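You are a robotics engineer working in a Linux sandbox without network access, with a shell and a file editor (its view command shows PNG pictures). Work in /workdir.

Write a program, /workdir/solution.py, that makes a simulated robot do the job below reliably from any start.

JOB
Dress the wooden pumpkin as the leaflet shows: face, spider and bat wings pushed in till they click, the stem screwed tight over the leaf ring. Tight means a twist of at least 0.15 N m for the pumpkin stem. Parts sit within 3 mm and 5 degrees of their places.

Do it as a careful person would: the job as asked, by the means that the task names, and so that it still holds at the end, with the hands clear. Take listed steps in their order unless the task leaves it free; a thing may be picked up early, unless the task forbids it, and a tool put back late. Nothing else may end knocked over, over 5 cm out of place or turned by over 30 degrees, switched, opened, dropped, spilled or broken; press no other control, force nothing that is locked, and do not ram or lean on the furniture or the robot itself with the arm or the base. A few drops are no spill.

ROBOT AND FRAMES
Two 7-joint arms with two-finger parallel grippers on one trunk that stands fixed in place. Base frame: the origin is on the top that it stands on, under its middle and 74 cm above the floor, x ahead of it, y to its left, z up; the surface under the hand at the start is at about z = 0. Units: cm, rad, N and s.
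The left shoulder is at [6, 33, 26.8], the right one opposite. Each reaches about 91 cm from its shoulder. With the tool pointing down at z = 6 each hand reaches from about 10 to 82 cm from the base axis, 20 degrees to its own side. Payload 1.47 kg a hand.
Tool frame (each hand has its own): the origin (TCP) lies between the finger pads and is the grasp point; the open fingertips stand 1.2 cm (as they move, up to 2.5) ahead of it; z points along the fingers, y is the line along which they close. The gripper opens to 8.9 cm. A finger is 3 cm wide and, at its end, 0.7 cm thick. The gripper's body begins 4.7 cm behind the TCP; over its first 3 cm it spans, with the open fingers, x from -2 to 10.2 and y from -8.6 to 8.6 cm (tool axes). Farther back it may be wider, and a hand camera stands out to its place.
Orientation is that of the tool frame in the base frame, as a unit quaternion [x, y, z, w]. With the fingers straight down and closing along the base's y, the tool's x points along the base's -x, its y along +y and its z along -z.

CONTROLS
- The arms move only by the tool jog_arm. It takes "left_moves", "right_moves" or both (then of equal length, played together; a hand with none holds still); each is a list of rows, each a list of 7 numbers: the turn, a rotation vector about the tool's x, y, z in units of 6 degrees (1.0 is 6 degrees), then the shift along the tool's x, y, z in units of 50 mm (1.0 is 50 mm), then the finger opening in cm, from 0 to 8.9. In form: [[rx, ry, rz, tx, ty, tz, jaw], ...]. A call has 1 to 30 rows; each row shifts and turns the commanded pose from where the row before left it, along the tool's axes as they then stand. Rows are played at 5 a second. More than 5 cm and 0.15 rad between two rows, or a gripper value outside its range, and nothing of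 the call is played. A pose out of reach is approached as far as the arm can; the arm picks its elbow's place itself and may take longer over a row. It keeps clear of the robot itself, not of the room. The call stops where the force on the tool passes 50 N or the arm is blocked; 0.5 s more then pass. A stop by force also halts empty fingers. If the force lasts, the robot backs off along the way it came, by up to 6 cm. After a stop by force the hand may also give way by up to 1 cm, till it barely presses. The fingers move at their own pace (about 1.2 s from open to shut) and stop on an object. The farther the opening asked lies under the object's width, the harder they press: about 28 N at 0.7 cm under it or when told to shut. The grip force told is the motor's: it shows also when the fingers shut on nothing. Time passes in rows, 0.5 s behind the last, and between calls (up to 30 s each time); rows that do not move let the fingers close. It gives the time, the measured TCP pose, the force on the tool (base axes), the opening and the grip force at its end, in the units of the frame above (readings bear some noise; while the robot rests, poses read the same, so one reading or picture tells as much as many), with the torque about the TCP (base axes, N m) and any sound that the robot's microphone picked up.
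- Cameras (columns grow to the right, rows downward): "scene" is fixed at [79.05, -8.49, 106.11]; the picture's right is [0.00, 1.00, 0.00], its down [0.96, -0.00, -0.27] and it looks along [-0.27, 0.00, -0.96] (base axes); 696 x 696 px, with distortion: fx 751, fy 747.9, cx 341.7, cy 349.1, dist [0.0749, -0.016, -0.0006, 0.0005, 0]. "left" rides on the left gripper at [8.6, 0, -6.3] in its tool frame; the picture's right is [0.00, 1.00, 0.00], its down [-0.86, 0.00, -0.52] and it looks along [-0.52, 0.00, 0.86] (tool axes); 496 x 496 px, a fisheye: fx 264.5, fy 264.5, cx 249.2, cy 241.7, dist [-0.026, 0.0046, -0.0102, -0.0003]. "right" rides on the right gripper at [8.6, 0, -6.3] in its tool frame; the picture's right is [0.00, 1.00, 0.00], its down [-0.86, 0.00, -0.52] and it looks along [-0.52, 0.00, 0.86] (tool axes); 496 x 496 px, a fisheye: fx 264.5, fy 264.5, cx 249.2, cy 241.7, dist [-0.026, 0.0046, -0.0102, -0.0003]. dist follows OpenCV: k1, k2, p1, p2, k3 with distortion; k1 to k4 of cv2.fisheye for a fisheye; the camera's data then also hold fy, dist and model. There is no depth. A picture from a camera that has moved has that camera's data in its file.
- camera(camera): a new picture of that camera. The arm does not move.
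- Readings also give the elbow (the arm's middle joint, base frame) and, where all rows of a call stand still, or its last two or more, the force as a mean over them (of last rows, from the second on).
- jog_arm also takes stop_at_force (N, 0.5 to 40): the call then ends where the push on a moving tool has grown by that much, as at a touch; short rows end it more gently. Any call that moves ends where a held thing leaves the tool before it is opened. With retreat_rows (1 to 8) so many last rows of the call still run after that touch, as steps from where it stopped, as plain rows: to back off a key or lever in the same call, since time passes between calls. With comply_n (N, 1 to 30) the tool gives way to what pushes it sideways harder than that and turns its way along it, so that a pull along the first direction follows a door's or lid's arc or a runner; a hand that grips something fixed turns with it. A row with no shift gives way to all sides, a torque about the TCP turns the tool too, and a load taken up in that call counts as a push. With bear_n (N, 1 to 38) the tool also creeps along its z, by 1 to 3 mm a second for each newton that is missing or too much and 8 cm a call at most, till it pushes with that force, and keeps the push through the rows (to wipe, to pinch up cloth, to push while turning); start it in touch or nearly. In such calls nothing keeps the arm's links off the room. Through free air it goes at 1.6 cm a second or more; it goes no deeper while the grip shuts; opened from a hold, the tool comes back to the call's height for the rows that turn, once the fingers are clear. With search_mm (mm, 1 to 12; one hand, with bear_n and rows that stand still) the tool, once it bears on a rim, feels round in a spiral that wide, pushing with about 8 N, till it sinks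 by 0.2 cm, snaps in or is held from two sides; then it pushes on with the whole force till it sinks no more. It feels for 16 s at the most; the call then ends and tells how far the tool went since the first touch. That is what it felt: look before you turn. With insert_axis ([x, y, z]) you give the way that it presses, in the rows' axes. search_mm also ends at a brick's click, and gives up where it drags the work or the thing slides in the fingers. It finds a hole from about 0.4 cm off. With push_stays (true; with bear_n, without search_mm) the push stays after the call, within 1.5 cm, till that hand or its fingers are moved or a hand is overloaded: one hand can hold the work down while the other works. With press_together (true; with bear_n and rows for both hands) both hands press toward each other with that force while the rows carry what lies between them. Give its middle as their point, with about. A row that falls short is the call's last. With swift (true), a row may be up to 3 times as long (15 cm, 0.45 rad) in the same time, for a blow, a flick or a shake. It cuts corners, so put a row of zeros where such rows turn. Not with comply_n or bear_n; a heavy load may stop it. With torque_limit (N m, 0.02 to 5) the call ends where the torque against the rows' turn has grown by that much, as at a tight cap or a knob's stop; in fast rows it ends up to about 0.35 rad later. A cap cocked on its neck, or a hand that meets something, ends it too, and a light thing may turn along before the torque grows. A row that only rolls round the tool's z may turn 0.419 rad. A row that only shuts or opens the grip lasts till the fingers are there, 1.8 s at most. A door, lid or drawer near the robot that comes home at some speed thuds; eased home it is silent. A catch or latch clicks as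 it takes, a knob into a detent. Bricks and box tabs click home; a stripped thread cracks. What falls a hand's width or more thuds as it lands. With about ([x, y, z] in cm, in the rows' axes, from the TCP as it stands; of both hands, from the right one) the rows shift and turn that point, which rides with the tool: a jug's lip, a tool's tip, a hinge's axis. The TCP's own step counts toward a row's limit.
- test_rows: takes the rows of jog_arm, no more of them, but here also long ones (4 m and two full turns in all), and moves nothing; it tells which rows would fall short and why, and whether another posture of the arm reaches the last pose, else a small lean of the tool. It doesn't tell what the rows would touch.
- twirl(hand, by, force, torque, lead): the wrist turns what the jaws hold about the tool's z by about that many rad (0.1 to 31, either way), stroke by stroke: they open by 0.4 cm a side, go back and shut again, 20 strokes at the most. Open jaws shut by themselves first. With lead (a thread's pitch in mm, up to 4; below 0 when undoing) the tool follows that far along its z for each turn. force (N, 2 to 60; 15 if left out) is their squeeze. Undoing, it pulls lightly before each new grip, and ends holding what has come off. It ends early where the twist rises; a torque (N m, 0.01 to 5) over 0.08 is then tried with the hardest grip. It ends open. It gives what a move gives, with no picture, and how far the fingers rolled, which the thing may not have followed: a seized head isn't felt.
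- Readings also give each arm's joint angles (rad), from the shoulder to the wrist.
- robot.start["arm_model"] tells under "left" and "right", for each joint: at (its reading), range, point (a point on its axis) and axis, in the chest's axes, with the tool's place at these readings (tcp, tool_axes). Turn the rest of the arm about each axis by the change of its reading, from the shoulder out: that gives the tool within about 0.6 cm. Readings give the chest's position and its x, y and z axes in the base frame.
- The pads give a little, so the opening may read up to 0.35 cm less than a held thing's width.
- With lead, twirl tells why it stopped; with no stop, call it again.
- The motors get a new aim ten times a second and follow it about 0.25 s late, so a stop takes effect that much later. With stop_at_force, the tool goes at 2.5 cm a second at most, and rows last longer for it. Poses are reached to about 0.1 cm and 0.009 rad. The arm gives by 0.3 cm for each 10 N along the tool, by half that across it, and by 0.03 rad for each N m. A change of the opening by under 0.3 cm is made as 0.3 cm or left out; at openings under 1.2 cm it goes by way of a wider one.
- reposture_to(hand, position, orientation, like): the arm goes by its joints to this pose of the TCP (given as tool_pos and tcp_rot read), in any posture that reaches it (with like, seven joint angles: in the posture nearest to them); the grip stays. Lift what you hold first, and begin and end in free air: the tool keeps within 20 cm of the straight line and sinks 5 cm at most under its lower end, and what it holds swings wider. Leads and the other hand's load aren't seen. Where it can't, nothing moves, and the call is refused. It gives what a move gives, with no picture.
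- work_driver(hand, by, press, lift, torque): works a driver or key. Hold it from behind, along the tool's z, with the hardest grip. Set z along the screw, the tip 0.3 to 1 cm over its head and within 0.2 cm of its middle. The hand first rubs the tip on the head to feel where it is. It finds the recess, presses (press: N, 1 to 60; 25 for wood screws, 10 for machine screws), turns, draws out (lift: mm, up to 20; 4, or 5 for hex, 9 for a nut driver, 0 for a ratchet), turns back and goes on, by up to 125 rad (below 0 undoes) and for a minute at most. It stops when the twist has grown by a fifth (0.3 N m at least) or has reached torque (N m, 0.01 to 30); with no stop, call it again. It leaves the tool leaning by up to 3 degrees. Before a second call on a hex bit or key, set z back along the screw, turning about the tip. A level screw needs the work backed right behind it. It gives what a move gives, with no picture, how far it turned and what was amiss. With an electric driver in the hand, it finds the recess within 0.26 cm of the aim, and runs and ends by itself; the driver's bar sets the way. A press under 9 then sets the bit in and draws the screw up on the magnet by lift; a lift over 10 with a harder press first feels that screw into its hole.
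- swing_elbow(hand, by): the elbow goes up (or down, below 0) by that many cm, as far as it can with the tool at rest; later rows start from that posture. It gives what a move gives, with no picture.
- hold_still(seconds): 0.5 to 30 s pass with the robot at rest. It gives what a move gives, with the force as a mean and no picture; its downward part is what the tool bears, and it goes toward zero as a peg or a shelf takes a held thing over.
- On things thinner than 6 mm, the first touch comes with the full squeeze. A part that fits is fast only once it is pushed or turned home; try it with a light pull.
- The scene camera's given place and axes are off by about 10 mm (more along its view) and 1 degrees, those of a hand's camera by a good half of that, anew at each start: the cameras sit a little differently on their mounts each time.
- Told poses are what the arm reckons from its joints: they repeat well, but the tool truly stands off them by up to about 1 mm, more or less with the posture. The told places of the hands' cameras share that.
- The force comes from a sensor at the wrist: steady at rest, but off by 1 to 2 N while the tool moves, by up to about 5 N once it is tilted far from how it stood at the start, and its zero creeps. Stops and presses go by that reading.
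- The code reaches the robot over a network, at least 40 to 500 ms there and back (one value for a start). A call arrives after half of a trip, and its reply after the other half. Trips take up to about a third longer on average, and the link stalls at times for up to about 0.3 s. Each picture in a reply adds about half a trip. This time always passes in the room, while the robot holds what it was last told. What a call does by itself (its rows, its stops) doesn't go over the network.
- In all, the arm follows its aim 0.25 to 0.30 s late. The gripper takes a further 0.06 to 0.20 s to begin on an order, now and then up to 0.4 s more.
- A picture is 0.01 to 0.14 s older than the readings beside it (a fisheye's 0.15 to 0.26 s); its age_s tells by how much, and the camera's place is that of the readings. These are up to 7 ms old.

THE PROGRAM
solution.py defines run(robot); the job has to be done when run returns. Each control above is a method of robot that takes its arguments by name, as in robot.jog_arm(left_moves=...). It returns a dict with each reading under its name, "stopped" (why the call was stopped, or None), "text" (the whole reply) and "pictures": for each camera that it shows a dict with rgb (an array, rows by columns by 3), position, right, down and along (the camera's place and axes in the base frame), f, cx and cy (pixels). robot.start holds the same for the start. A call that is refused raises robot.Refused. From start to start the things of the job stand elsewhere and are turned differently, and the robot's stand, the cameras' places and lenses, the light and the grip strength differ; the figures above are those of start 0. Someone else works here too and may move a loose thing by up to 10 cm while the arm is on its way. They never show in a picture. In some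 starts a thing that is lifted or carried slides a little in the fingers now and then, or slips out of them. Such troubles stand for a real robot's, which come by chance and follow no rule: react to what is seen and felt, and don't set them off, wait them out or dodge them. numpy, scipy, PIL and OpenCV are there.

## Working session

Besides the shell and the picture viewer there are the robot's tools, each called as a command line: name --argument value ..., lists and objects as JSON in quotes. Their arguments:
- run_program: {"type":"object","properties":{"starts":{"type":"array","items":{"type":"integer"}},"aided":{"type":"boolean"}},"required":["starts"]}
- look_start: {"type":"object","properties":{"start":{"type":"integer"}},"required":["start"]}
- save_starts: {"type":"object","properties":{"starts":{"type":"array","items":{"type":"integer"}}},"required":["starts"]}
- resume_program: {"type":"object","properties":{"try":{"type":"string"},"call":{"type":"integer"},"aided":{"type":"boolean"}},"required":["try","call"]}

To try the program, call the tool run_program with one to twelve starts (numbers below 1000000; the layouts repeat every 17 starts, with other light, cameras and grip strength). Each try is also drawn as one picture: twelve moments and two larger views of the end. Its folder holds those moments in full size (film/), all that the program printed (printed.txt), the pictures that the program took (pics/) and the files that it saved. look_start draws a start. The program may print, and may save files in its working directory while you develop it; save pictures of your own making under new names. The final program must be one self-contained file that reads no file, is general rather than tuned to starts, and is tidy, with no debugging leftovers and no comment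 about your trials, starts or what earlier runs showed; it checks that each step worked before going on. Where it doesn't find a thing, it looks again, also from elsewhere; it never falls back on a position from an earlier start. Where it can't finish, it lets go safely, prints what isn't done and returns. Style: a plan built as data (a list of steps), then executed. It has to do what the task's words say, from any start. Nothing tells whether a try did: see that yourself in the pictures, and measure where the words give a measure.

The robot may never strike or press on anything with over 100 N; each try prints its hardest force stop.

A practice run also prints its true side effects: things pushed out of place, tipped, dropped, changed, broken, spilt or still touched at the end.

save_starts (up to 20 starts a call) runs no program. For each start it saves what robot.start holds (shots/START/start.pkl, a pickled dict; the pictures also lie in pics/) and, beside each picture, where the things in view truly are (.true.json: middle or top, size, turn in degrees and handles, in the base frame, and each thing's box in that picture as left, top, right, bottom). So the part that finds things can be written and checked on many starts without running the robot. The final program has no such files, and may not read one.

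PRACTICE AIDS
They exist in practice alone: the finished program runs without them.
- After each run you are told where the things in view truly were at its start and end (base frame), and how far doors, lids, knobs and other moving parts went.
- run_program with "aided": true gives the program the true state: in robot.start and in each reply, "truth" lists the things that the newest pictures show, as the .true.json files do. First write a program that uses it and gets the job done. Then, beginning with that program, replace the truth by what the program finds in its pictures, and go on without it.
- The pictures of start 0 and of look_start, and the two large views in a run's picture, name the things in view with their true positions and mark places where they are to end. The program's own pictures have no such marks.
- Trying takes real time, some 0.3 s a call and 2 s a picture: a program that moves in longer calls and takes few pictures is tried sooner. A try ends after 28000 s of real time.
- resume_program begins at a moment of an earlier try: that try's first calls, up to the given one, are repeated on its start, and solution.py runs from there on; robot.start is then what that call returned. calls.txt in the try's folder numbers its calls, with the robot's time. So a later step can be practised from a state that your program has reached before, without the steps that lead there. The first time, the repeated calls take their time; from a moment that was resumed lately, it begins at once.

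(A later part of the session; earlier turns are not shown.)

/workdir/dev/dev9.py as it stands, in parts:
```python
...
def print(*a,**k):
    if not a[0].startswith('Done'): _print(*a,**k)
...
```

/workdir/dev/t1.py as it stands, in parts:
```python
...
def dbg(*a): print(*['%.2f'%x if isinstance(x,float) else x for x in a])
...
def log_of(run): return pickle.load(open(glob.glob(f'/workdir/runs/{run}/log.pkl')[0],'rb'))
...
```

```bash
cd /workdir/dev; cat m60_scout.py m70_carry.py
```

```text
# ---------------------------------------------------------------- keeping track of things

# Tool poses from which the left hand's camera overlooks its half of the table: place, heading and lean.
TOUR = [((52, 34, 24), 0, 0), ((50, 24, 20), 130, -25), ((48, 12, 27), 20, -10), ((47, 20, 20), -70, -25)]


class Scout(Rig):
    """Finds the things with the hands' cameras, and finds them again."""

    def __init__(self, robot):
        super().__init__(robot)
        self.fitted = ()
        self.hints = []
        self.chart = None
        unseen = {"leaflet": np.vstack([box((11,), (-23, 23), (0, 27)), box((15, 28), (-30, 30), (0, 27))]),
                  "unseen": box((10, 80), (-70, 70), (0, 14.5))}
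        self.things = [Thing(kind, Shape([(UNKNOWN, block)], 2), np.eye(4)) for kind, block in unseen.items()]

    def all_of(self, *kinds):
        return [thing for thing in self.things if thing.kind in kinds]

    def placed(self, *kinds):
        return [(thing.shape, thing.pose) for thing in self.all_of(*kinds)]

    def replace(self, kinds, things):
        self.things = [thing for thing in self.things if thing.kind not in kinds] + things

    def note(self, kind, *poses):
        """Replace what is known of a kind of furniture, if it was found."""
        found = [Thing(kind, SHAPES[kind], T) for T in poses if T is not None]
        if len(found) >= len(self.all_of(kind)):
            self.replace([kind], found)

    @property
    def pumpkin(self):
        return self.all_of("pumpkin")[0]

    @property
    def boards(self):
        return [thing.pose for thing in self.all_of("board")]

    def loose_kinds(self):
        """The kinds of the parts that should be lying about."""
        kinds = collections.Counter(kind_of(name) for name in SEATS if name not in self.fitted)
        return list((kinds - collections.Counter(thing.kind for thing in self.things if thing.carrier)).elements())

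    def tour(self, hand, stray):
        """Pictures of a hand's half of the table; with stray, from other places than usual."""
        views, side = [], side_of(hand)
        self.set_jaw(hand, WIDE)
        for place, yaw, lean in TOUR:
            strays = stray * self.random.uniform((-8, -8, -3, -1.5), (8, 18, 3, 1.5), (1 + 5 * stray, 4))
            paths = [[downward((place + off[:3]) * (1, side, 1), side * np.radians(yaw) + off[3])
                      @ spin(-Y * np.radians(lean))] for off in strays]
            with contextlib.suppress(Setback):
                self.go(hand, paths)
                views.append(self.picture(hand))
        self.park(hand)
        if self.mount[hand] is MOUNT and len(views) > 2:
            mount, support = calibrate(views, gripper(self.opening(hand)))
            dbg('mount', hand, p6(inv(MOUNT) @ mount), support)  #D
            if support > 0.5:
                self.mount[hand] = mount
                for view in views:
                    view.place = view.tool @ mount
        return views if self.mount[hand] is not MOUNT else []

    def survey(self):
        """Look over the table, and once more from elsewhere if something is missing.

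        While a hand holds a part, the other one only seeks the pumpkin.
        """
        for hand in HANDS:
            self.park(hand)
        views, wanted = [], self.loose_kinds()
        hands = [hand for hand in HANDS if not self.load(hand)]
        for stray in (0, 1):
            views += [view for hand in hands for view in self.tour(hand, stray)]
            if len(views) < 3:
                continue
            if len(hands) == 2:
                self.note("leaflet", find_leaflet(views))
                self.note("bin", find_bin(views, self.placed("leaflet")))
            place = find_pumpkin(self.fitted, views, self.placed("leaflet", "bin"))
            if place is None:
                continue
            self.replace(("pumpkin", "unseen"), [Thing("pumpkin", pumpkin_shape(self.fitted), place)])
            if len(hands) == 1:
                break
            covers = [*self.placed("leaflet", "bin", "pumpkin"), (self.stand, np.eye(4))]
            self.note("board", *find_boards(views, covers))
            found = find_parts(wanted, views + self.hints, covers, self.boards) if wanted else []
            self.replace(PARTS, [Thing(each.kind, SHAPES[each.kind], each.pose) for each in found if each])
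            dbg('survey', *['%s %s' % (t.kind, t.pose[:2, 3].round()) for t in self.things])  #D
            if all(found):
                break
        self.hints = []
        if not self.all_of("pumpkin"):
            raise Setback("the pumpkin is not to be seen")

    def look_at(self, hand, point, earlier=()):
        """A close picture of a point, from another side than the earlier ones."""
        tools = np.array([downward(point + heading(yaw) * out + Z * up, yaw)
                          for yaw, out, up in box(np.arange(12) * np.pi / 6, (0, 4), (8, 11, 15, 19))])
        eyes = (tools @ MOUNT)[:, :3, 3]
        ways, far = unit(eyes - point), np.linalg.norm(eyes - point, axis=1)
        seen = first_hit(self.placed("leaflet", "bin", "pumpkin", "board"), point + 0.3 * Z, ways)[0] > far
        penalties = 0.08 * far + sum(3 * ramp(ways @ unit(view.eye - point), 0.65, 1) for view in earlier)
        self.go(hand, tools[:, None], penalties + 6 * ~seen + unless(self.clearance(hand, tools) > 1.5))
        return self.picture(hand)

    def locate(self, part):
        """Look closely at a loose part until it is plain how it lies; gives the pictures."""
        point, views = apply(part.pose, part.shape.head), []
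        hand = HANDS[int(point[1] < 0)]
        alike = {kind for kind in self.loose_kinds() if PARTS[kind] == PARTS[part.kind]}
        self.park(other(hand))
        self.set_jaw(hand, 4.0)
        for count in range(1, 5):
            views.append(self.look_at(hand, point, views))
            seen = identify(point, alike, views, self.solids(part), self.boards) if count > 1 else []
            dbg('identify', part.kind, *['%s %.2f/%.2f %d' % (s.kind, s.merit, s.support, np.degrees(np.arccos(np.clip(s.pose[2, 2], -1, 1)))) for s in seen[:5]])  #D
            if not seen or seen[0].merit < 0.15 or seen[0].support < 0.45:
                continue
            best = seen[0]
            rival = max([each.merit for each in seen if differ(each, best)], default=0.0)
            if best.kind == part.kind and (rival < 0.7 * best.merit or count == 4):
                part.pose = best.pose
                return views
        self.hints += views
        return self.lose(part, "is not where it was")

    def follow(self, part, hand, views):
        """Make sure from where a hand is that a loose part has not moved, and refine its place."""
        view = self.picture(hand)
        alone = refit(part.kind, part.pose, [view], self.solids(part), 0.15)
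        dbg('follow', alone.support, alone.length, p6(inv(part.pose) @ alone.pose))  #D
        if alone.length > 40 and (alone.support < 0.3 or gap(alone.pose, part.pose)[0] > 0.6):
            raise Setback(f"the {part.kind} has moved")
        views[:] = [each.showing(part.shape, 0.1) for each in views] + [view]
        part.pose = refit(part.kind, part.pose, views, self.solids(part), 0.15).pose
        if part.kind == "spider":
            self.chart = spider_chart(part.pose, views, self.solids(part))

    def check_pumpkin(self, views):
        """Refine the pumpkin's pose."""
        pumpkin = self.pumpkin
        covers, fits = self.solids(pumpkin), []
        for swings in ((0, -0.15, 0.15), (-0.45, -0.3, 0.3, 0.45)):
            fits += [fit_pumpkin(self.fitted, pumpkin.pose @ spin(swing * Z), views, covers) for swing in swings]
            fit = max(fits, key=lambda each: each.support ** 2 * each.length)
            if fit.support > 0.55:
                break
        dbg('pumpkin', fit.support, fit.length, len(fits), p6(inv(pumpkin.pose) @ fit.pose)[[0, 1, 5]], true_of('wooden', fit.pose))  #D
        if fit.support < 0.25:
            self.lose(pumpkin, "is not where it was")
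        pumpkin.pose = fit.pose

    def check_load(self, part, views):
        """Refine how a part sits in its hand, from a picture of that hand and maybe one of the other."""
        tool = self.tool(part.carrier)
        views = [view.showing(part.shape, slack) for view, slack in zip(views, (0.02, 0.15))]
        pivot = tool @ shift(apply(part.pose, part.shape.head))

        def slid(x, z, tilt, play=0.06):
            guess = pivot @ pose(turn(Y * tilt), (x, 0, z)) @ inv(pivot) @ tool @ part.pose
            return fit_outline(part.shape, guess, views, (0.15, 0.04, 0.15, 0.01, play, 0.01), tool[:3, :3],
                               self.solids(), centre=part.shape.head)

        firm, loose = slid(0, 0, 0, 0.003), slid(0, 0, 0)
        fit = loose if loose.support > firm.support + (0.04 if len(views) > 1 else 0.12) else firm
        if fit.support < 0.5:
            fits = [fit] + [slid(*slide) for slide in box((0, -0.5, 0.5), (0, -0.5, 0.5), (0, -0.35, 0.35))[1:]]
            usual = np.median([each.length for each in fits]) + 1
            fit = max(fits, key=lambda each: each.support * min(each.length / usual, 1) + 0.12 * (each is fits[0]))
        dbg('load', part.kind, fit.support, fit.length, fit is firm, p6(inv(pivot) @ fit.pose @ inv(tool @ part.pose) @ pivot)[[0, 2, 4]], true_of(part.kind, fit.pose))  #D
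        if fit.support < 0.3:
            return False
        part.pose = inv(tool) @ fit.pose
        if part.kind == "spider":
            agreement, angle = spider_roll(spider_chart(fit.pose, views, self.solids()), 0.25)
            part.pose = part.pose @ spin(angle * (agreement > 0.35) * Z)
            self.chart += spider_chart(tool @ part.pose, views, self.solids())
        return True

    def rethink_roll(self, part):
        """Correct a held spider's turn if all that was seen of it speaks for another; tells whether it did."""
        if part.kind != "spider" or self.setbacks > 2:
            return False
        agreement, angle = spider_roll(self.chart)
        if agreement < spider_roll(self.chart, 0.25)[0] + 0.03:
            return False
        part.pose = part.pose @ spin(angle * Z)
        self.chart = np.roll(self.chart, -round(angle / (2 * np.pi) * self.chart.shape[2]), axis=2)
        dbg('rethought', np.degrees(angle), agreement)  #D
        return True
# ---------------------------------------------------------------- getting a part into a hand


class Carrier(Scout):
    """Picks parts up and changes its grip until they can be fitted."""

    def grasp(self, hand, width):
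        """Shut the fingers; tells whether they met something of about the expected width."""
        dbg('grasp', hand, width, self.set_jaw(hand, 0.0))  #D
        return abs(self.set_jaw(hand, 0.0) - width) < 0.25 + 0.04 * width

    def can_fit(self, name, tool, width, held=False):
        return seat_room(name, self.fitted, tool, width, held).max() > (-0.1 if held else 0.15)

    def fitting_grips(self, name):
        options = grips(kind_of(name))
        options = cheapest(options[options.fitting], 24)
        return options[[self.can_fit(name, each.tool, each.width) for each in options]]

    def ways_to_pick(self, part, name):
        """The grips that have room where a part lies, with costs that count in what has to follow them."""
        options, solids = grips(part.kind), self.solids(part)
        tools = part.pose @ options.tool
        options = options[(tools[:, 2, 2] < -0.42) & (np.abs(tools[:, 2, 1]) < 0.3)]
        options = options[hand_room(solids, part.pose @ options.tool, options.width) > 0.15]
        tools = part.pose @ options.tool
        room = hand_room(solids, shift(0.5 * Z) @ tools, options.opening)
        options.cost += 4 * ramp(room, 0.65, 0.1) ** 2 + 1.5 * (1 + tools[:, 2, 2]) + 2 * np.abs(tools[:, 2, 1])
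        options, finals = options[room > 0.12], self.fitting_grips(name)
        direct, passing, rest = (cheapest(options[some], 40) for some in (options.fitting, options.passing, ...))
        direct = direct[[self.can_fit(name, each.tool, each.width) for each in direct]]
        passing = passing[[len(takeovers(finals, each.tool, each.width)) > 0 for each in passing]]
        passing.cost += 1.5 + finals.cost.min()
        rest.cost += 7.0 + finals.cost.min()
        dbg('ways', part.kind, *['%d %.1f' % (len(a), a.cost.min(initial=99)) for a in (direct, passing, rest)])  #D
        return np.concatenate([direct, passing, rest]).view(np.recarray)

    def drag_out(self, part):
        """Draw a hemmed-in part into the open, with the shut fingers resting lightly on it."""
        solids, skin = self.solids(part), apply(part.pose, part.shape.skin)
        top = skin[skin[:, 2] > skin[:, 2].max() - 0.1].mean(0)
        lengths = np.arange(10)
        pulls = np.array([np.outer(lengths, heading(k * np.pi / 8)) for k in range(16)])
        tracks = apply(part.pose, part.shape.corners) + pulls[:, :, None] + 0.4 * Z
        space = np.min([each.distance(apply(inv(T), tracks)).min(2) for each, T in solids], 0)
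        rubbing = np.maximum(np.minimum(space[:, :1], 0.3) - np.minimum.accumulate(space, 1), 0)
        edgeward = np.maximum(top[0] + pulls[..., 0] - max(top[0], 60), 0)
        merits = np.minimum(space, 3.5) - 0.1 * lengths - 5 * rubbing - 2 * edgeward - self.whims(pulls)[:, None]
        pull = shift(pulls[:, 2:].reshape(-1, 3)[merits[:, 2:].argmax()])
        tools = np.array([downward(top, yaw) @ spin(Y * lean) @ shift(-fingertip(0) * Z)
                          for yaw in np.arange(16) * np.pi / 8 for lean in (0, -0.25, 0.25)])
        paths = np.stack([shift(4 * Z) @ tools, tools, pull @ tools], 1)
        room = np.min([hand_room(solids, paths[:, k], 0.0) for k in range(3)], 0)
        hand = HANDS[int(top[1] < 0)]
        self.set_jaw(hand, 0.0)
        tool = tools[self.go(hand, paths, 20 * tools[:, 2, 2] - 3 * np.minimum(room, 0.6))]
        self.glide(hand, shift(Z) @ tool)
        down, along = -tool[2, :3], pull[:3, 3] @ tool[:3, :3]
        self.jog(hand, shift(1.4 * down), pace=0.1, stop_at_force=2)
        self.jog(hand, shift(along), pace=0.25, bear_n=2)
        self.jog(hand, shift(-4 * down), pace=0.5)
        part.pose = pull @ part.pose
        dbg('dragged', pull[:3, 3], (self.picture(hand), true_of(part.kind, part.pose))[1])  #D

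    def pick_up(self, part, name):
        views = self.locate(part)
        options = self.ways_to_pick(part, name)
        tools, lift = part.pose @ options.tool, shift(2.5 * Z)
        near = tools @ shift(-3 * Z)
        paths = np.stack([tools @ shift(-6 * Z), near, tools, lift @ tools, lift @ near], 1)
        free = np.all([hand_room(self.solids(part), paths[:, k], options.opening) > least
                       for k, least in ((0, 0.35), (1, 0.1), (3, 0.1), (4, 0.1))], 0)
        if not free.any():
            self.drag_out(part)
            raise Setback(f"the fingers had no room round the {part.kind}")
        penalties = options.cost + unless(free) + self.whims(options)
        plans = [self.postures(hand, paths, penalties, self.parked(other(hand)))[0] for hand in HANDS]
        which, best = np.unravel_index(np.argmin(plans), np.shape(plans))
        hand, grip = HANDS[which], options[best]
        dbg('pick', hand, np.min(plans), grip.cost, 'fit', grip.fitting, 'pass', grip.passing, grip.width, grip.opening, grip.tool[:3, 2], 'lean %d' % np.degrees(np.arccos(-paths[best, 0, 2, 2] * .9999)), true_of(part.kind, part.pose))  #D
        self.park(other(hand))
        self.set_jaw(hand, grip.opening)
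        self.go(hand, paths[[best]], plans[which][best])
        for back, care in ((2.5, {}), (0.0, {"stop_at_force": 8})):
            self.follow(part, hand, views)
            self.glide(hand, part.pose @ grip.tool @ shift(-back * Z), pace=1.0, **care)
        if not self.grasp(hand, grip.width):
            raise Setback(f"the fingers missed the {part.kind}")
        part.carrier, part.pose, self.hints = hand, inv(grip.tool), []
        raised = lift @ self.tool(hand)
        self.glide(hand, raised, raised @ shift(-3 * Z), pace=0.8)

    def meeting(self, part, options):
        """Where the hands can best meet: the taker's grip, and the giver's and the taker's posture."""
        giver, taker = part.carrier, other(part.carrier)
        ways = [heading(side_of(giver) * np.radians(yaw)) * np.cos(pitch) - Z * np.sin(pitch)
                for yaw, pitch in ((90, 0), (90, 0.4), (90, 0.8), (55, 0.3), (55, 0.8))]
        takes = np.array([pose(frame(way, Z), place) @ spin(Z * k * np.pi / 4)
                          for place in box([47], (-14, 0, 14), (15, 21, 27)) for way in ways for k in range(8)])
        takes = np.stack([takes @ shift(-6 * Z), takes], 1)
        free = self.clearance(taker, takes).min(1) > 2.0
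        costs, far = self.postures(taker, takes, unless(free) + 0.04 * takes[:, 1, 2, 3], self.parked(giver))
        gives = (takes[:, None, 1] @ np.linalg.inv(part.pose @ options.tool)).reshape(-1, 4, 4)
        gives = np.stack([gives, gives @ shift(-5 * Z)], 1)
        costs = (costs[:, None] + options.cost + self.whims(options)).ravel()
        ahead, aside, up = gives[:, 0, :3, 2].T
        costs += unless((ahead > -0.3) & (aside * side_of(giver) < 0.1) & (up < 0.1))
        rows = np.isfinite(costs)
        costs[rows] += unless(self.clearance(giver, gives[rows]).min(1) > 2.0)
        costs, near = self.postures(giver, gives, costs, self.parked(taker))
        for i in np.argsort(costs)[:np.isfinite(costs).sum()]:
            take, option = divmod(i, len(options))
            if self.room(taker, far[take], self.bulk(taker), near[i])[0] > 1.0:
                dbg('meeting', costs[i], takes[take, 1, :3, 3], takes[take, 1, :3, 2], gives[i, 0, :3, 2])  #D
                return options[option], near[i], far[take]
        return None

    def hand_over(self, part, name):
        """Pass a part to the other hand, if that leads toward a grip that can fit it."""
        giver, taker = part.carrier, other(part.carrier)
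        held, finals = (inv(part.pose), self.opening(giver)), self.fitting_grips(name)
        options = takeovers(finals, *held)
        if not len(options):
            options = grips(part.kind)
            options = cheapest(takeovers(options[options.passing & (options.cost < 1.8)], *held), 40)
            options = options[[len(takeovers(finals, each.tool, each.width)) > 0 for each in options]]
        plan = self.meeting(part, options[:24]) if len(options) else None
        if plan is None:
            return False
        grip, *postures = plan
        self.park(taker)
        self.set_jaw(taker, grip.opening)
        for hand, posture in zip((giver, taker), postures):
            self.travel(hand, posture)
        for back, care in ((2.2, {}), (0.0, {"stop_at_force": 6})):
            if not self.check_load(part, [self.picture(giver), self.picture(taker)]):
                self.let_go(taker)
                return False
            self.glide(taker, self.place_of(part) @ grip.tool @ shift(-back * Z), pace=1.0, **care)
        if not self.grasp(taker, grip.width):
            raise Setback(f"the {taker} hand missed the {part.kind}")
        part.carrier, part.pose = taker, inv(grip.tool)
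        self.let_go(giver)
        self.check_load(part, [self.picture(taker), self.picture(giver)])
        self.park(giver)
        return True

    def put_down(self, part):
        """Lay a held part on a free place."""
        hand, shape = part.carrier, part.shape
        self.park(other(hand))
        places = box(np.arange(36, 57, 2), np.arange(-46, 47, 2), [0])
        beside = beside_boards(places, self.boards)
        inside = np.max([beside_boards(places + 4 * heading(k * np.pi / 4), self.boards) for k in range(8)], 0) < 0
        places = (places + BOARD_TOP * inside[:, None] * Z)[inside | (beside > 5)]
        others = self.solids(*self.all_of("board"))
        space = np.min([each.distance(apply(inv(T), places + 2 * Z)) for each, T in others], axis=0)
        places = places[np.argsort(0.05 * np.abs(places[:, 1] - 28 * side_of(hand)) - np.minimum(space, 9))[:6]]
        stances = [pose(frame(-down, (0.7, 0.5, 0.3)).T) for down in shape.rests]
        stances = [shift(-apply(T, shape.corners)[:, 2].min() * Z) @ T for T in stances]
        poses = np.array([upright(x, y, k * np.pi / 4, z) @ T for T in stances for x, y, z in places for k in range(8)])
        for drop in (0.1, 0.6, 1.5, 3.0):
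            tools = shift(drop * Z) @ poses @ inv(part.pose)
            free = hand_room(self.solids(), tools, self.opening(hand) + LETTING_GO) > 0.15
            if (free & (tools[:, 2, 2] < -0.45)).any():
                break
        standing = 1.5 * np.maximum(poses[:, 2, 2], 0) if part.kind in PEGGED else -3 * poses[:, 2, 2]
        heights = np.repeat([apply(T, shape.head)[2] for T in stances], len(poses) // len(stances))
        penalties = unless(free) + tools[:, 2, 2] + heights + standing
        best = self.go(hand, np.stack([shift(4 * Z) @ tools, tools], 1), penalties)
        self.jog(hand, inv(self.tool(hand)) @ tools[best], pace=0.4, stop_at_force=4)
        self.let_go(hand)

    def fetch(self, name):
        """Get the part for a seat into a hand, held so that it can be fitted."""
        kind = kind_of(name)
        if not self.all_of(kind) or not self.all_of("pumpkin"):
            self.survey()
        if not self.all_of(kind):
            raise Setback(f"no {kind} is to be seen")
        part = max(self.all_of(kind), key=lambda each: bool(each.carrier) + self.random.uniform(0, 0.5))
        for _ in range(6):
            if not part.carrier:
                self.pick_up(part, name)
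            seen = self.check_load(part, [self.picture(part.carrier)])
            self.rethink_roll(part)
            tool, width = inv(part.pose), self.opening(part.carrier)
            if seen and tool[2, 2] < -0.75 and self.can_fit(name, tool, width, held=True):
                return part
            if not seen or not self.hand_over(part, name):
                self.put_down(part)
        raise Setback(f"no good grip on the {kind} was had")
```

```bash
cd /workdir/dev; cat m80_dress.py m90_run.py
```

```text
# ---------------------------------------------------------------- dressing the pumpkin

SNUG, TIGHT, PITCH, FIRST_TURN = 0.2, 0.3, 3.0, 4.0
STEM_FLATS, ACROSS_FLATS = 8, 2.42
ENTERED, NEARLY_HOME, ASTRAY = 1.2, 0.55, 0.65
TWIRLING_HAND = Shape([(UNKNOWN, lathe([(3.0, 14.5), (7.5, 20.0), (7.5, 23)])),
                       (UNKNOWN, lathe([(11.8, 22.5), (11.8, 36)]))])


class Dresser(Carrier):
    """Fits the parts; one hand brings a part while the other holds the pumpkin."""

    def __init__(self, robot):
        super().__init__(robot)
        self.flat = None
        self.turn_in_doubt = False

    def record(self, name, part):
        self.things.remove(part)
        self.fitted += (name,)
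        self.pumpkin.shape = pumpkin_shape(self.fitted)

    def sweep_room(self, angle, solids):
        """How far the things that stand out from the pumpkin stay from solids while it is turned."""
        corners = self.pumpkin.shape.corners
        corners = corners[(np.hypot(*corners[:, :2].T) > 9) | (corners[:, 2] > STUD_TOP - 0.1)]
        angles = np.linspace(0, angle, 2 + int(abs(angle) * 12))
        poses = [shift(0.5 * Z) @ self.pumpkin.pose @ spin(a * Z) for a in angles]
        return room_round([*self.solids(self.pumpkin), *solids], carry(poses, corners)).min()

    def on_top(self, height, yaw):
        """A tool pose over the pumpkin; square to a tight stem's flats, so that a grip does not undo it."""
        if self.flat is not None:
            yaw -= wrap(STEM_FLATS * (yaw - yaw_of(self.pumpkin.pose) - self.flat)) / STEM_FLATS
        return downward((*self.pumpkin.pose[:2, 3], height), yaw)

    def hold_pumpkin(self, hand, angle, toward, solids=()):
        """Take the pumpkin from above and turn it, ending clear of the solids with the camera beside a heading."""
        height, width = handle(self.fitted)
        paths, penalties = [], []
        swings = [(swing, self.sweep_room(swing, self.hand_solids(other(hand))))
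                  for swing in (angle, angle - 2 * np.pi * np.sign(angle))]
        for (swing, free), beside in itertools.product(swings, np.radians(np.arange(60, 301, 20))):
            tools = [self.on_top(height, toward + beside - swing) @ spin(-a * Z) for a in np.linspace(0, swing, 7)]
            room = hand_room(solids, np.array(tools[-1:]), width + LETTING_GO)[0]
            passing = hand_room(self.hand_solids(other(hand)), shift(Z) @ np.array(tools), width + 2)
            unscrewing = swing > 0 and "stem" in self.fitted
            paths.append([shift(6 * Z) @ tools[0], *tools])
            penalties.append(unless(min(room, passing.min()) > 0.4 and (free > 0.5 or not swing))
                             + 0.2 * abs(swing) + 2 * unscrewing + abs(np.cos(yaw_of(tools[-1]) - toward)) - room)
        self.set_jaw(hand, width + 2)
        best = self.go(hand, paths, np.array(penalties))
        self.check_pumpkin([self.picture(each) for each in HANDS if each == hand or self.load(each)])
        self.glide(hand, self.on_top(height, yaw_of(paths[best][0])), stop_at_force=8)
        if not self.grasp(hand, width):
            self.lose(self.pumpkin, "was not between the fingers")
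        if angle:
            self.turn_pumpkin(hand, swings[best * len(swings) // len(paths)][0])

    def turn_pumpkin(self, hand, swing):
        """Turn the held pumpkin; off the table where its drag would make the stud slip or undo the stem."""
        before = self.tool(hand)
        lift = 2.0 * (swing > 0 or self.turn_in_doubt) if "stem" in self.fitted else 1.0
        self.turn_in_doubt = True
        if lift:
            self.jog(hand, shift(-lift * Z), rest=2)
        self.jog(hand, *[spin(-swing / 3 * Z)] * 3)
        self.pumpkin.pose = self.pumpkin.pose @ spin(Z * (yaw_of(self.tool(hand)) - yaw_of(before)))
        if lift and self.opening(hand) > EMPTY:
            self.jog(hand, shift((self.tool(hand)[2, 3] - before[2, 3] + 0.3) * Z), pace=0.4)
        if self.opening(hand) < EMPTY:
            self.lose(self.pumpkin, "has slipped out")

    def stand_aside(self, hand):
        """Make room over the pumpkin; a hand that holds a part stays low."""
        if not self.load(hand):
            self.park(hand)
            return
        tools = np.array([downward((48, self.pumpkin.pose[1, 3] + 30 * side_of(hand), z), side_of(hand) * yaw)
                          for z in (12, 16, 20) for yaw in np.arange(5) * np.pi / 4])
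        self.go(hand, tools[:, None], unless(self.clearance(hand, tools) > 1.5) + 0.05 * tools[:, 2, 3])

    def stand_by(self, part, name, roll=0.0):
        """Bring a held part before where its seat will be; gives the seat and the turn that the pumpkin needs."""
        hand, pumpkin = part.carrier, self.pumpkin
        room = seat_room(name, self.fitted, inv(part.pose), self.opening(hand), held=True)
        angles = wrap(side_of(hand) * np.radians((60, 75, 90, 105, 120)) - facing(pumpkin.pose @ SEATS[name]))
        angles = np.where(np.abs(angles) < 0.15, 0.0, angles) if name in HOLES else [0.0]
        choices = list(itertools.product(seats_of(name)[room > min(0.5, room.max() - 0.01)], angles, (9, 13, 17)))
        last = [shift(4 * Z)] + [spin(-a * Z) for a in np.linspace(0, roll, 1 + int(1.5 * roll))]
        paths = np.array([pumpkin.pose @ spin(angle * Z) @ seat @ [shift(far * Z), *last] @ inv(part.pose)
                          for seat, angle, far in choices])
        space = self.clearance(hand, paths, self.solids(pumpkin) + self.hand_solids(other(hand))).min(1)
        reach = np.hypot(*pumpkin.shape.corners[:, :2].T).max()
        swept = Shape([(UNKNOWN, lathe([(reach, 6), (reach, 14)])), (UNKNOWN, lathe([(12, 19), (12, 27)]))])
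        apart = self.clearance(hand, paths[:, 0], [(swept, pumpkin.pose)])
        penalties = [0.02 * far + 0.5 * bool(angle) + 2 * (name in HOLES and near < 0.5)
                     for (_, angle, far), near in zip(choices, apart)]
        return choices[self.go(hand, paths, penalties + unless(space > 0.8) - 0.4 * space)][:2]

    def both_views(self, hand):
        return [self.picture(hand), self.picture(other(hand)).showing(None, 0.15)]

    def line_up(self, part, seat, entry):
        """Bring a held part just in front of its seat, measuring both with both cameras on the way."""
        hand, views, planned = part.carrier, [], self.pumpkin.pose
        for out in (entry + 3.0, entry + 1.0, entry + 0.35):
            views += self.both_views(hand)
            before = part.pose
            if not self.check_load(part, views[-2:]):
                raise Setback(f"the {part.kind} does not sit in the fingers as it should")
            if gap(before, part.pose)[0] > 0.5 or before[:3, 2] @ part.pose[:3, 2] < 0.98:
                raise Setback(f"the {part.kind} has slid in the fingers")
            self.check_pumpkin(views)
            self.turn_in_doubt = gap(planned, self.pumpkin.pose)[1] > 0.25
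            if self.turn_in_doubt:
                raise Setback("the pumpkin has not turned as it should")
            self.glide(hand, self.pumpkin.pose @ seat @ shift(out * Z) @ inv(part.pose), pace=1.0)
        if self.rethink_roll(part):
            raise Setback(f"the {part.kind} is not the right way up")

    def offset(self, part, seat):
        """Where a held part is, seen from its seat."""
        return (inv(self.pumpkin.pose @ seat) @ self.place_of(part))[:3, 3]

    def short_of(self, part, seat):
        return self.offset(part, seat)[2]

    def draw_out(self, part, why):
        """Give up on fitting a held part for now."""
        self.jog(part.carrier, shift(6 * part.pose[:3, 2]), pace=0.5)
        raise Setback(f"the {part.kind} {why}")

    def make_sure_in(self, part, seat, most):
        """Draw a held part out again unless it has come to a halt within a distance of its seat."""
        *aside, short = self.offset(part, seat)
        if not (self.clicked or (-NEARLY_HOME < short < most and np.hypot(*aside) < ASTRAY)):
            self.draw_out(part, "does not go in")

    def slide_on(self, part, seat):
        """Slide a lined-up part in until it meets resistance, feeling for the hole if it meets the rim."""
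        hand, way, self.clicked = part.carrier, -part.pose[:3, 2], False
        self.jog(hand, shift((self.short_of(part, seat) + 0.1) * way), pace=0.15, stop_at_force=6)
        dbg('slide', self.short_of(part, seat), self.force(hand))  #D
        if self.short_of(part, seat) > NEARLY_HOME and not self.clicked:
            self.jog(hand, rest=10, bear_n=8, search_mm=4, insert_axis=way.tolist())
            dbg('searched', p6(inv(self.pumpkin.pose @ seat) @ self.place_of(part)), self.force(hand))  #D
        self.make_sure_in(part, seat, ENTERED)

    def press(self, hand, way, zero, most, steps):
        """Push in small steps, giving way sideways, until something clicks or the force is reached; then ease off."""
        for _ in range(steps):
            felt = self.felt(hand, zero)
            push = -felt @ way
            dbg('press', push, felt)  #D
            if self.clicked or push > most:
                break
            self.jog(hand, shift(0.15 * way + 0.03 * (felt + push * way)), rest=2)
        self.ease(hand, zero)

    def tug(self, hand, way, zero):
        """Tells whether what a hand grips holds against a light pull."""
        for _ in range(8):
            self.jog(hand, shift(-0.12 * way), rest=2)
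            dbg('pull', self.felt(hand, zero))  #D
            if self.felt(hand, zero) @ way > 3.0:
                self.ease(hand, zero)
                return True
        return False

    def push_in(self, name):
        """Push a pegged part into its hole until it clicks."""
        part = self.fetch(name)
        hand, holder = part.carrier, other(part.carrier)
        self.park(holder)
        seat, angle = self.stand_by(part, name)
        goal = self.pumpkin.pose @ spin(angle * Z) @ seat
        fitting_hand = (gripper(self.opening(hand) + LETTING_GO), goal @ inv(part.pose))
        self.hold_pumpkin(holder, angle, facing(goal), [fitting_hand])
        if not any(self.jog(holder, rest=30, bear_n=push, comply_n=2, push_stays=True) for push in (30, 22, 15)):
            raise Setback("the pumpkin cannot be held down")
        self.line_up(part, seat, PEG_LENGTH)
        way, zero = -part.pose[:3, 2], self.force(hand)
        self.slide_on(part, seat)
        self.press(hand, way, zero, 16, 16)
        back = part.shape.corners[:, 2].max() - FREE_FOOT[part.kind] + 1.5
        if not self.clicked:
            self.check_load(part, self.both_views(hand))
            self.make_sure_in(part, seat, NEARLY_HOME)
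            self.press_home(part, seat, back, zero)
        self.let_go(hand, back + 2.0, -way)
        self.record(name, part)
        dbg('in', name, self.clicked, (self.picture(hand), true_of(part.kind, self.pumpkin.pose @ seat))[1])  #D
        self.let_go(holder, 6.0)

    def press_home(self, part, seat, back, zero):
        """Let go of a stiff part and press on its head with the shut fingers; with no click, try it with a pull."""
        hand, grip, place = part.carrier, part.pose, self.pumpkin.pose @ seat
        held, width = self.tool(hand), self.opening(hand)
        top = apply(place, (part.shape.corners[:, 2].max() + 0.6 + fingertip(0)) * Z)
        pressing = pose(frame(-place[:3, 2], held[:3, 0]), top)
        if not self.can_glide(hand, pressing):
            self.draw_out(part, "cannot be pressed home from this side")
        self.let_go(hand, back, grip[:3, 2])
        clear = self.tool(hand)
        self.set_jaw(hand, 0.0)
        self.jog(hand, inv(clear) @ pressing, pace=0.5, rest=2)
        if not self.jog(hand, shift(1.6 * Z), pace=0.15, stop_at_force=5):
            self.press(hand, Z, zero, 40, 24)
        if self.clicked:
            return
        self.jog(hand, inv(self.tool(hand)) @ clear, pace=0.5)
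        self.set_jaw(hand, width + LETTING_GO)
        self.jog(hand, inv(clear) @ held, pace=0.5, stop_at_force=6)
        if not self.grasp(hand, width):
            self.lose(part, "has fallen out of its hole")
        part.carrier, part.pose = hand, grip
        if not self.tug(hand, -grip[:3, 2], zero):
            raise Setback(f"the {part.kind} has not clicked")

    def ways_to_steady(self, name, angle=0.0):
        """Grips on a fitted part that leave room to turn the stem, with their paths and penalties, after a turn."""
        place, options = self.pumpkin.pose @ spin(angle * Z), self.fitting_grips(name).repeat(3)
        for k, tilt in ((1, -0.13), (2, 0.13)):
            options.tool[k::3] = options.tool[k::3] @ pose(turn(tilt * Y), -abs(tilt) * Z)
        tools = place @ SEATS[name] @ options.tool
        room = hand_room([(TWIRLING_HAND, place), *self.solids(self.pumpkin)], tools, options.opening)
        return options, np.stack([tools @ shift(-7 * Z), tools], 1), 3 * options.cost - 3 * room + unless(room > 0.6)

    def steady(self, hand):
        """Keep the pumpkin from turning by holding a part that is on it."""
        self.stand_aside(other(hand))
        headings = side_of(hand) * np.radians((60, 75, 90, 105, 120))
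        names = [name for name in self.fitted if kind_of(name) in ("mouth", "wing")]
        turns = [(name, angle * (abs(angle) > 0.15)) for name in names
                 for angle in wrap(headings - facing(self.pumpkin.pose @ SEATS[name]))]
        costs = [self.postures(hand, *self.ways_to_steady(name, angle)[1:])[0].min()
                 + 2 * bool(angle) + 0.2 * abs(angle) for name, angle in turns]
        name, angle = turns[np.argmin(costs + self.whims(costs))]
        if angle:
            self.hold_pumpkin(hand, angle, facing(self.pumpkin.pose @ SEATS[name]) + angle)
            self.let_go(hand, 6.0)
        options, paths, penalties = self.ways_to_steady(name)
        self.set_jaw(hand, options.opening[np.isfinite(penalties)].max(initial=1.0))
        grip, views = options[self.go(hand, paths, penalties)], []
        dbg('steady', name, angle, np.degrees(facing(self.pumpkin.pose @ SEATS[name])), grip.tool[:3, 2], grip.tool[:3, 0], grip.cost, grip.width, min(penalties))  #D
        self.set_jaw(hand, grip.opening)
        for back, care in ((2.2, {}), (0.0, {"stop_at_force": 6})):
            views.append(self.picture(hand))
            self.check_pumpkin(views)
            self.glide(hand, self.pumpkin.pose @ SEATS[name] @ grip.tool @ shift(-back * Z), pace=1.0, **care)
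        if not self.grasp(hand, grip.width):
            raise Setback(f"the {hand} hand missed the {name}")

    def bring_over_stud(self, name, roll=0.0):
        """Fetch the ring or the stem and line it up over the stud; gives the part and its seat."""
        part = self.fetch(name)
        self.steady(other(part.carrier))
        seat = self.stand_by(part, name, roll)[0]
        self.line_up(part, seat, STUD_TOP - seat[2, 3])
        return part, seat

    def lay_on(self, name):
        """Lay the leaf ring over the stud."""
        part, seat = self.bring_over_stud(name)
        self.slide_on(part, seat)
        self.record(name, part)
        for hand in (part.carrier, other(part.carrier)):
            self.let_go(hand)

    def start_thread(self, name):
        """Set the stem on the stud and turn it until its thread holds against a light pull."""
        part, _ = self.bring_over_stud(name, FIRST_TURN)
        seat = _  #D
        hand, way, zero = part.carrier, -part.pose[:3, 2], self.force(part.carrier)
        self.jog(hand, shift(1.2 * way), pace=0.15, stop_at_force=4)
        dbg('touch', self.short_of(part, seat), self.force(hand) - zero)  #D
        self.jog(hand, rest=10, bear_n=6, search_mm=3, insert_axis=way.tolist())
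        dbg('searched', p6(inv(self.pumpkin.pose @ seat) @ self.place_of(part)), self.force(hand) - zero)  #D
        self.jog(hand, *[spin(FIRST_TURN / 3 * way)] * 3, spin_pace=0.14, bear_n=5, about=part.pose[:3, 3].tolist())
        dbg('turned', self.short_of(part, seat), self.force(hand) - zero)  #D
        self.ease(hand, zero)
        if not self.tug(hand, way, zero):
            raise Setback("the stem's thread has not caught")
        self.record(name, part)
        self.let_go(hand, 3.0)

    def stem_stands_high(self, views):
        """Whether the stem is seen to stand well above the leaf ring."""
        place = self.pumpkin.pose @ SEATS["stem"]
        below = pumpkin_shape(tuple(name for name in self.fitted if name != "stem"))
        fit = max((fit_outline(SHAPES["stem"], shift(up * Z) @ place, views, (0.1, 0.1, 0.3, 0.01, 0.01, 0.01),
                               covers=[(below, self.pumpkin.pose)]) for up in (0, 0.7)), key=first)
        dbg('stem seen', fit.support, fit.length, fit.pose[:3, 3] - place[:3, 3], true_of('stem'), true_of('ring'), true_of('wooden'))  #D
        return fit.support > 0.5 and fit.pose[2, 3] - place[2, 3] > 0.5

    def tighten(self, name):
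        """Screw the stem down until it takes more than the twist that counts as tight."""
        if not self.all_of("pumpkin"):
            self.survey()
        hand = max(HANDS, key=self.jaw.get)
        if self.jaw[other(hand)]:
            self.steady(other(hand))
        height = SEATS[name][2, 3] + 2.0 + fingertip(2.5)
        paths = [[self.on_top(height + up, yaw) @ spin(roll * Z)
                  for up, roll in ((4, 0), (0, 0), (0, 1), (0, 0), (0, -1))] for yaw in np.arange(8) * np.pi / 4]
        self.set_jaw(hand, 4.0)
        best = self.go(hand, paths)
        self.check_pumpkin(self.both_views(hand))
        self.glide(hand, self.on_top(height, yaw_of(paths[best][0])), stop_at_force=8)
        snug = self.flat is not None
        for _ in range(7):
            if snug and self.wind(hand):
                break
            snug = "torque asked" in self.twirl(hand, 2 * np.pi, SNUG)
        else:
            raise Setback("the stem does not get tight")
        self.let_go(hand, 4.0)
        if self.stem_stands_high(self.both_views(other(hand))):
            self.glide(hand, self.tool(hand) @ shift(4.0 * Z), stop_at_force=8)
            self.flat = None
            self.twirl(hand, -2.0, 2 * TIGHT)
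            raise Setback("the stem is stuck above the leaf ring")
        self.let_go(other(hand))

    def twirl(self, hand, angle, torque):
        """Turn the stem on its thread; tells why that ended early, if it did."""
        self.call("twirl", hand=hand, by=angle, force=15, torque=torque, lead=float(np.copysign(PITCH, angle)))
        self.jaw[hand] = self.opening(hand)
        return self.reading["stopped"] or ""

    def wind(self, hand):
        """Grip the snug stem by two flats and turn it on in small steps; tells whether the twist rose far enough."""
        for back in (0.0, 0.14, 0.14, 0.14, 0.14, 0.14):
            self.set_jaw(hand, ACROSS_FLATS + LETTING_GO)
            self.jog(hand, spin(-back * Z), rest=2)
            zero = self.reading[f"{hand}_moment"][2]
            if not self.grasp(hand, ACROSS_FLATS):
                raise Setback("the fingers missed the stem")
            if self.opening(hand) < ACROSS_FLATS + 0.05:
                break
        for _ in range(16):
            self.jog(hand, spin(0.025 * Z), rest=2)
            twist = self.reading[f"{hand}_moment"][2] - zero
            dbg('wind', twist, self.opening(hand))  #D
            if twist > TIGHT:
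                print(f"The stem takes a twist of {twist:.2f} N m.")
                self.flat = yaw_of(self.tool(hand)) - yaw_of(self.pumpkin.pose)
                return True
        return False

    def recover(self):
        """After a setback: let go of all but a part that is still held, and draw back."""
        with contextlib.suppress(Setback):
            self.call("hold_still", seconds=1.5)
        for hand in sorted(HANDS, key=lambda each: not self.load(each)):
            with contextlib.suppress(Setback):
                back = 5.0 * (self.room(hand, self.joints(hand), self.bulk(hand))[0] < 2.0)
                if self.load(hand) and (self.jaw[other(hand)] or gap(*map(self.tool, HANDS))[0] > 8):
                    self.jog(hand, shift(-back * Z), pace=1.0)
                elif not self.load(hand):
                    self.let_go(hand, back)
        for hand in HANDS:
            with contextlib.suppress(Setback):
                if not self.load(hand):
                    self.park(hand)

    def empty_hands(self):
        for hand in HANDS:
            if self.load(hand):
                self.put_down(self.load(hand))

    def attempt(self, action, *arguments, tries=9):
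        """Do something, beginning anew after each setback, now and then from scratch; tells whether it worked."""
        for done in range(tries):
            self.setbacks = done
            try:
                if done and done % 3 == 0:
                    self.empty_hands()
                    self.survey()
                action(self, *arguments)
                return True
            except (Setback, self.robot.Refused, ValueError, IndexError) as setback:
                print(f"Setback: {setback}.")
                dbg('SETBACK', setback, *[f.name for f in traceback.extract_tb(setback.__traceback__)])  #D
                self.recover()
        return False
# ---------------------------------------------------------------- the plan

Step = collections.namedtuple("Step", "action seat words")

PLAN = [
    Step(Dresser.push_in, "nose", "push the nose in"),
    Step(Dresser.push_in, "mouth", "push the mouth in"),
    Step(Dresser.push_in, "left eye", "push the first eye in"),
    Step(Dresser.push_in, "right eye", "push the second eye in"),
    Step(Dresser.lay_on, "leaf ring", "lay the leaf ring over the stud"),
    Step(Dresser.start_thread, "stem", "set the stem on its thread"),
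    Step(Dresser.tighten, "stem", "screw the stem tight"),
    Step(Dresser.push_in, "spider", "push the spider in"),
    Step(Dresser.push_in, "left wing", "push the first wing in"),
    Step(Dresser.push_in, "right wing", "push the second wing in"),
    Step(Dresser.tighten, "stem", "make sure that the stem is still tight after serving as a handle"),
]


def run(robot):
    dresser = Dresser(robot)
    left_to_do = list(PLAN)
    while left_to_do and dresser.attempt(left_to_do[0].action, left_to_do[0].seat):
        print(f"Done: {left_to_do.pop(0).words}.")
    dresser.attempt(Dresser.empty_hands, tries=3)
    for hand in HANDS:
        dresser.attempt(Dresser.park, hand, tries=3)
    for step in left_to_do:
        print(f"Not done: {step.words}.")
```

```bash
cd /workdir/dev; cat > a88.py <<'E'
from t2 import *
run='030_start69'
n=int(open(f'/workdir/runs/{run}/dbg.txt').readline().split(']')[0][1:])
for name,k,r,t in log_of(run):
    if name not in('start','refused'): n+=1
    if 280<=n<=315 and name!='camera':
        print(n,name,k.get('hand'),np.round(k.get('like',[]),2).tolist(),np.round(k.get('position',[]),0).tolist(), (r.get('left_joint angles') if isinstance(r,dict) else str(r)[:150]))
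E
python a88.py; grep -n "\[2[89][0-9]\]\|\[30[0-9]\]" ../runs/030_start69/dbg.txt | cut -c1-260 | head -60
```

```text
280 jog_arm None [] [] [0.497, 0.325, 0.182, 1.871, -0.073, 0.951, -1.988]
281 jog_arm None [] [] [0.497, 0.325, 0.182, 1.871, -0.073, 0.951, -1.988]
282 jog_arm None [] [] [0.497, 0.325, 0.182, 1.871, -0.073, 0.951, -1.988]
283 jog_arm None [] [] [0.497, 0.325, 0.182, 1.871, -0.073, 0.951, -1.988]
285 jog_arm None [] [] [0.497, 0.323, 0.182, 1.871, -0.073, 0.949, -1.988]
286 jog_arm None [] [] [0.497, 0.326, 0.182, 1.866, -0.075, 0.956, -1.986]
287 jog_arm None [] [] [0.497, 0.328, 0.182, 1.862, -0.075, 0.96, -1.986]
288 jog_arm None [] [] [0.496, 0.325, 0.183, 1.866, -0.075, 0.96, -1.986]
289 jog_arm None [] [] [0.487, 0.269, 0.197, 1.785, -0.058, 1.107, -1.997]
290 reposture_to right [0.45, -0.39, -0.45, 2.15, -0.17, 1.36, -2.0] [43.0, -36.0, 31.0] [0.487, 0.271, 0.197, 1.784, -0.058, 1.107, -1.997]
291 jog_arm None [] [] [0.487, 0.271, 0.197, 1.784, -0.058, 1.107, -1.997]
291 refused left [-0.16, -1.57, 0.03, 2.96, 0.03, 1.75, -0.15] [17.0, 34.0, 21.0] None
292 reposture_to left [0.07, -1.46, -0.06, 2.41, -0.11, 2.04, -0.28] [12.0, 36.0, 38.0] [0.07, -1.459, -0.058, 2.414, -0.112, 2.035, -0.283]
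292 refused left [-0.16, -1.57, 0.03, 2.96, 0.03, 1.75, -0.15] [17.0, 34.0, 21.0] None
293 reposture_to left [-0.26, -1.18, -0.21, 2.47, -0.2, 1.83, -0.4] [17.0, 44.0, 34.0] [-0.26, -1.176, -0.216, 2.475, -0.204, 1.829, -0.4]
293 refused left [-0.16, -1.57, 0.03, 2.96, 0.03, 1.75, -0.15] [17.0, 34.0, 21.0] None
294 reposture_to left [-0.41, -1.42, 0.39, 2.24, -0.23, 2.03, -0.42] [12.0, 34.0, 45.0] [0.058, -1.23, 0.387, 2.208, -0.34, 2.157, -0.002]
294 refused left [-0.16, -1.57, 0.03, 2.96, 0.03, 1.75, -0.15] [17.0, 34.0, 21.0] None
295 hold_still None [] [] [0.056, -1.229, 0.386, 2.208, -0.339, 2.157, -0.003]
296 jog_arm None [] [] [0.056, -1.229, 0.386, 2.208, -0.339, 2.157, -0.003]
297 jog_arm None [] [] [0.056, -1.229, 0.386, 2.208, -0.339, 2.157, -0.003]
298 reposture_to left [0.45, -0.39, -0.45, 2.15, -0.17, 1.36, -0.0] [43.0, 36.0, 31.0] [0.449, -0.391, -0.449, 2.152, -0.169, 1.356, -0.007]
298 refused left [-0.09, -1.56, -0.0, 2.96, -0.0, 1.75, -0.09] [17.0, 34.0, 21.0] None
299 reposture_to left [0.12, -0.88, -0.4, 2.1, -0.14, 1.69, -0.2] [28.0, 45.0, 43.0] [0.113, -0.88, -0.396, 2.105, -0.138, 1.688, -0.206]
299 refused left [-0.09, -1.56, -0.0, 2.96, -0.0, 1.75, -0.09] [17.0, 34.0, 21.0] None
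300 reposture_to left [0.14, -0.77, -0.39, 1.86, -0.11, 1.82, -0.2] [28.0, 45.0, 49.0] [0.14, -0.764, -0.386, 1.857, -0.105, 1.826, -0.208]
300 refused left [-0.09, -1.56, -0.0, 2.96, -0.0, 1.75, -0.09] [17.0, 34.0, 21.0] None
301 reposture_to left [-0.09, -1.26, -0.0, 2.48, -0.0, 1.93, -0.09] [17.0, 34.0, 35.0] [-0.082, -1.258, -0.003, 2.475, -0.003, 1.93, -0.08]
301 refused left [-0.09, -1.56, -0.0, 2.96, -0.0, 1.75, -0.09] [17.0, 34.0, 21.0] None
302 hold_still None [] [] [-0.08, -1.257, -0.005, 2.473, -0.003, 1.929, -0.08]
303 jog_arm None [] [] [-0.08, -1.257, -0.005, 2.473, -0.003, 1.929, -0.08]
304 jog_arm None [] [] [-0.08, -1.257, -0.005, 2.473, -0.003, 1.929, -0.08]
305 reposture_to left [0.45, -0.39, -0.45, 2.15, -0.17, 1.36, -0.08] [43.0, 36.0, 31.0] [0.449, -0.389, -0.449, 2.15, -0.171, 1.36, -0.084]
305 refused left [-0.29, -1.57, -0.0, 2.96, -0.0, 1.76, 0.24] [16.0, 36.0, 21.0] None
306 reposture_to left [0.22, -1.03, -0.79, 2.23, 0.09, 1.7, 0.33] [26.0, 45.0, 39.0] [0.19, -0.998, -0.782, 2.231, 0.117, 1.7, 0.295]
306 refused left [-0.29, -1.57, -0.0, 2.96, -0.0, 1.76, 0.24] [16.0, 36.0, 21.0] None
307 reposture_to left [-0.28, -1.44, -0.0, 2.76, -0.0, 1.82, 0.24] [16.0, 36.0, 27.0] [-0.284, -1.438, 0.0, 2.758, -0.005, 1.82, 0.243]
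307 refused left [-0.29, -1.57, -0.0, 2.96, -0.0, 1.76, 0.24] [16.0, 36.0, 21.0] None
308 reposture_to left [-0.33, -0.8, -0.46, 2.09, -0.33, 1.78, -0.22] [16.0, 58.0, 40.0] [-0.339, -0.794, -0.461, 2.089, -0.328, 1.78, -0.22]
308 refused left [-0.29, -1.57, -0.0, 2.96, -0.0, 1.76, 0.24] [16.0, 36.0, 21.0] None
309 hold_still None [] [] [-0.339, -0.794, -0.461, 2.089, -0.328, 1.78, -0.22]
310 jog_arm None [] [] [-0.339, -0.794, -0.461, 2.089, -0.328, 1.78, -0.22]
311 jog_arm None [] [] [-0.339, -0.794, -0.461, 2.089, -0.328, 1.78, -0.22]
312 reposture_to left [0.45, -0.39, -0.45, 2.15, -0.17, 1.36, -0.22] [43.0, 36.0, 31.0] [0.443, -0.384, -0.445, 2.147, -0.166, 1.361, -0.223]
313 jog_arm None [] [] [0.443, -0.384, -0.445, 2.147, -0.166, 1.361, -0.223]
314 reposture_to left [0.02, -0.04, -0.04, 2.05, -0.0, 1.13, -0.02] [52.0, 34.0, 24.0] [0.058, -0.035, -0.08, 2.046, 0.0, 1.133, -0.021]
123:[284] in left eye True ERR [ 0.02 -0.03  0.14] tilt 58/58 yaw 54/24
124:[289] ===== 3 push_in right eye t 426 real 982
125:[291] REFUSED reposture_to it found no way there; nothing moved
126:[292] REFUSED reposture_to it found no way there; nothing moved
127:[293] REFUSED reposture_to it found no way there; nothing moved
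128:[294] REFUSED reposture_to it found no way there; nothing moved
129:[294] SETBACK the left arm finds no free way attempt push_in fetch pick_up locate look_at go travel
130:[298] REFUSED reposture_to it found no way there; nothing moved
131:[299] REFUSED reposture_to it found no way there; nothing moved
132:[300] REFUSED reposture_to it found no way there; nothing moved
133:[301] REFUSED reposture_to it found no way there; nothing moved
134:[301] SETBACK the left arm finds no free way attempt push_in fetch pick_up locate look_at go travel
135:[305] REFUSED reposture_to it found no way there; nothing moved
136:[306] REFUSED reposture_to it found no way there; nothing moved
137:[307] REFUSED reposture_to it found no way there; nothing moved
138:[308] REFUSED reposture_to it found no way there; nothing moved
139:[308] SETBACK the left arm finds no free way attempt push_in fetch pick_up locate look_at go travel
```

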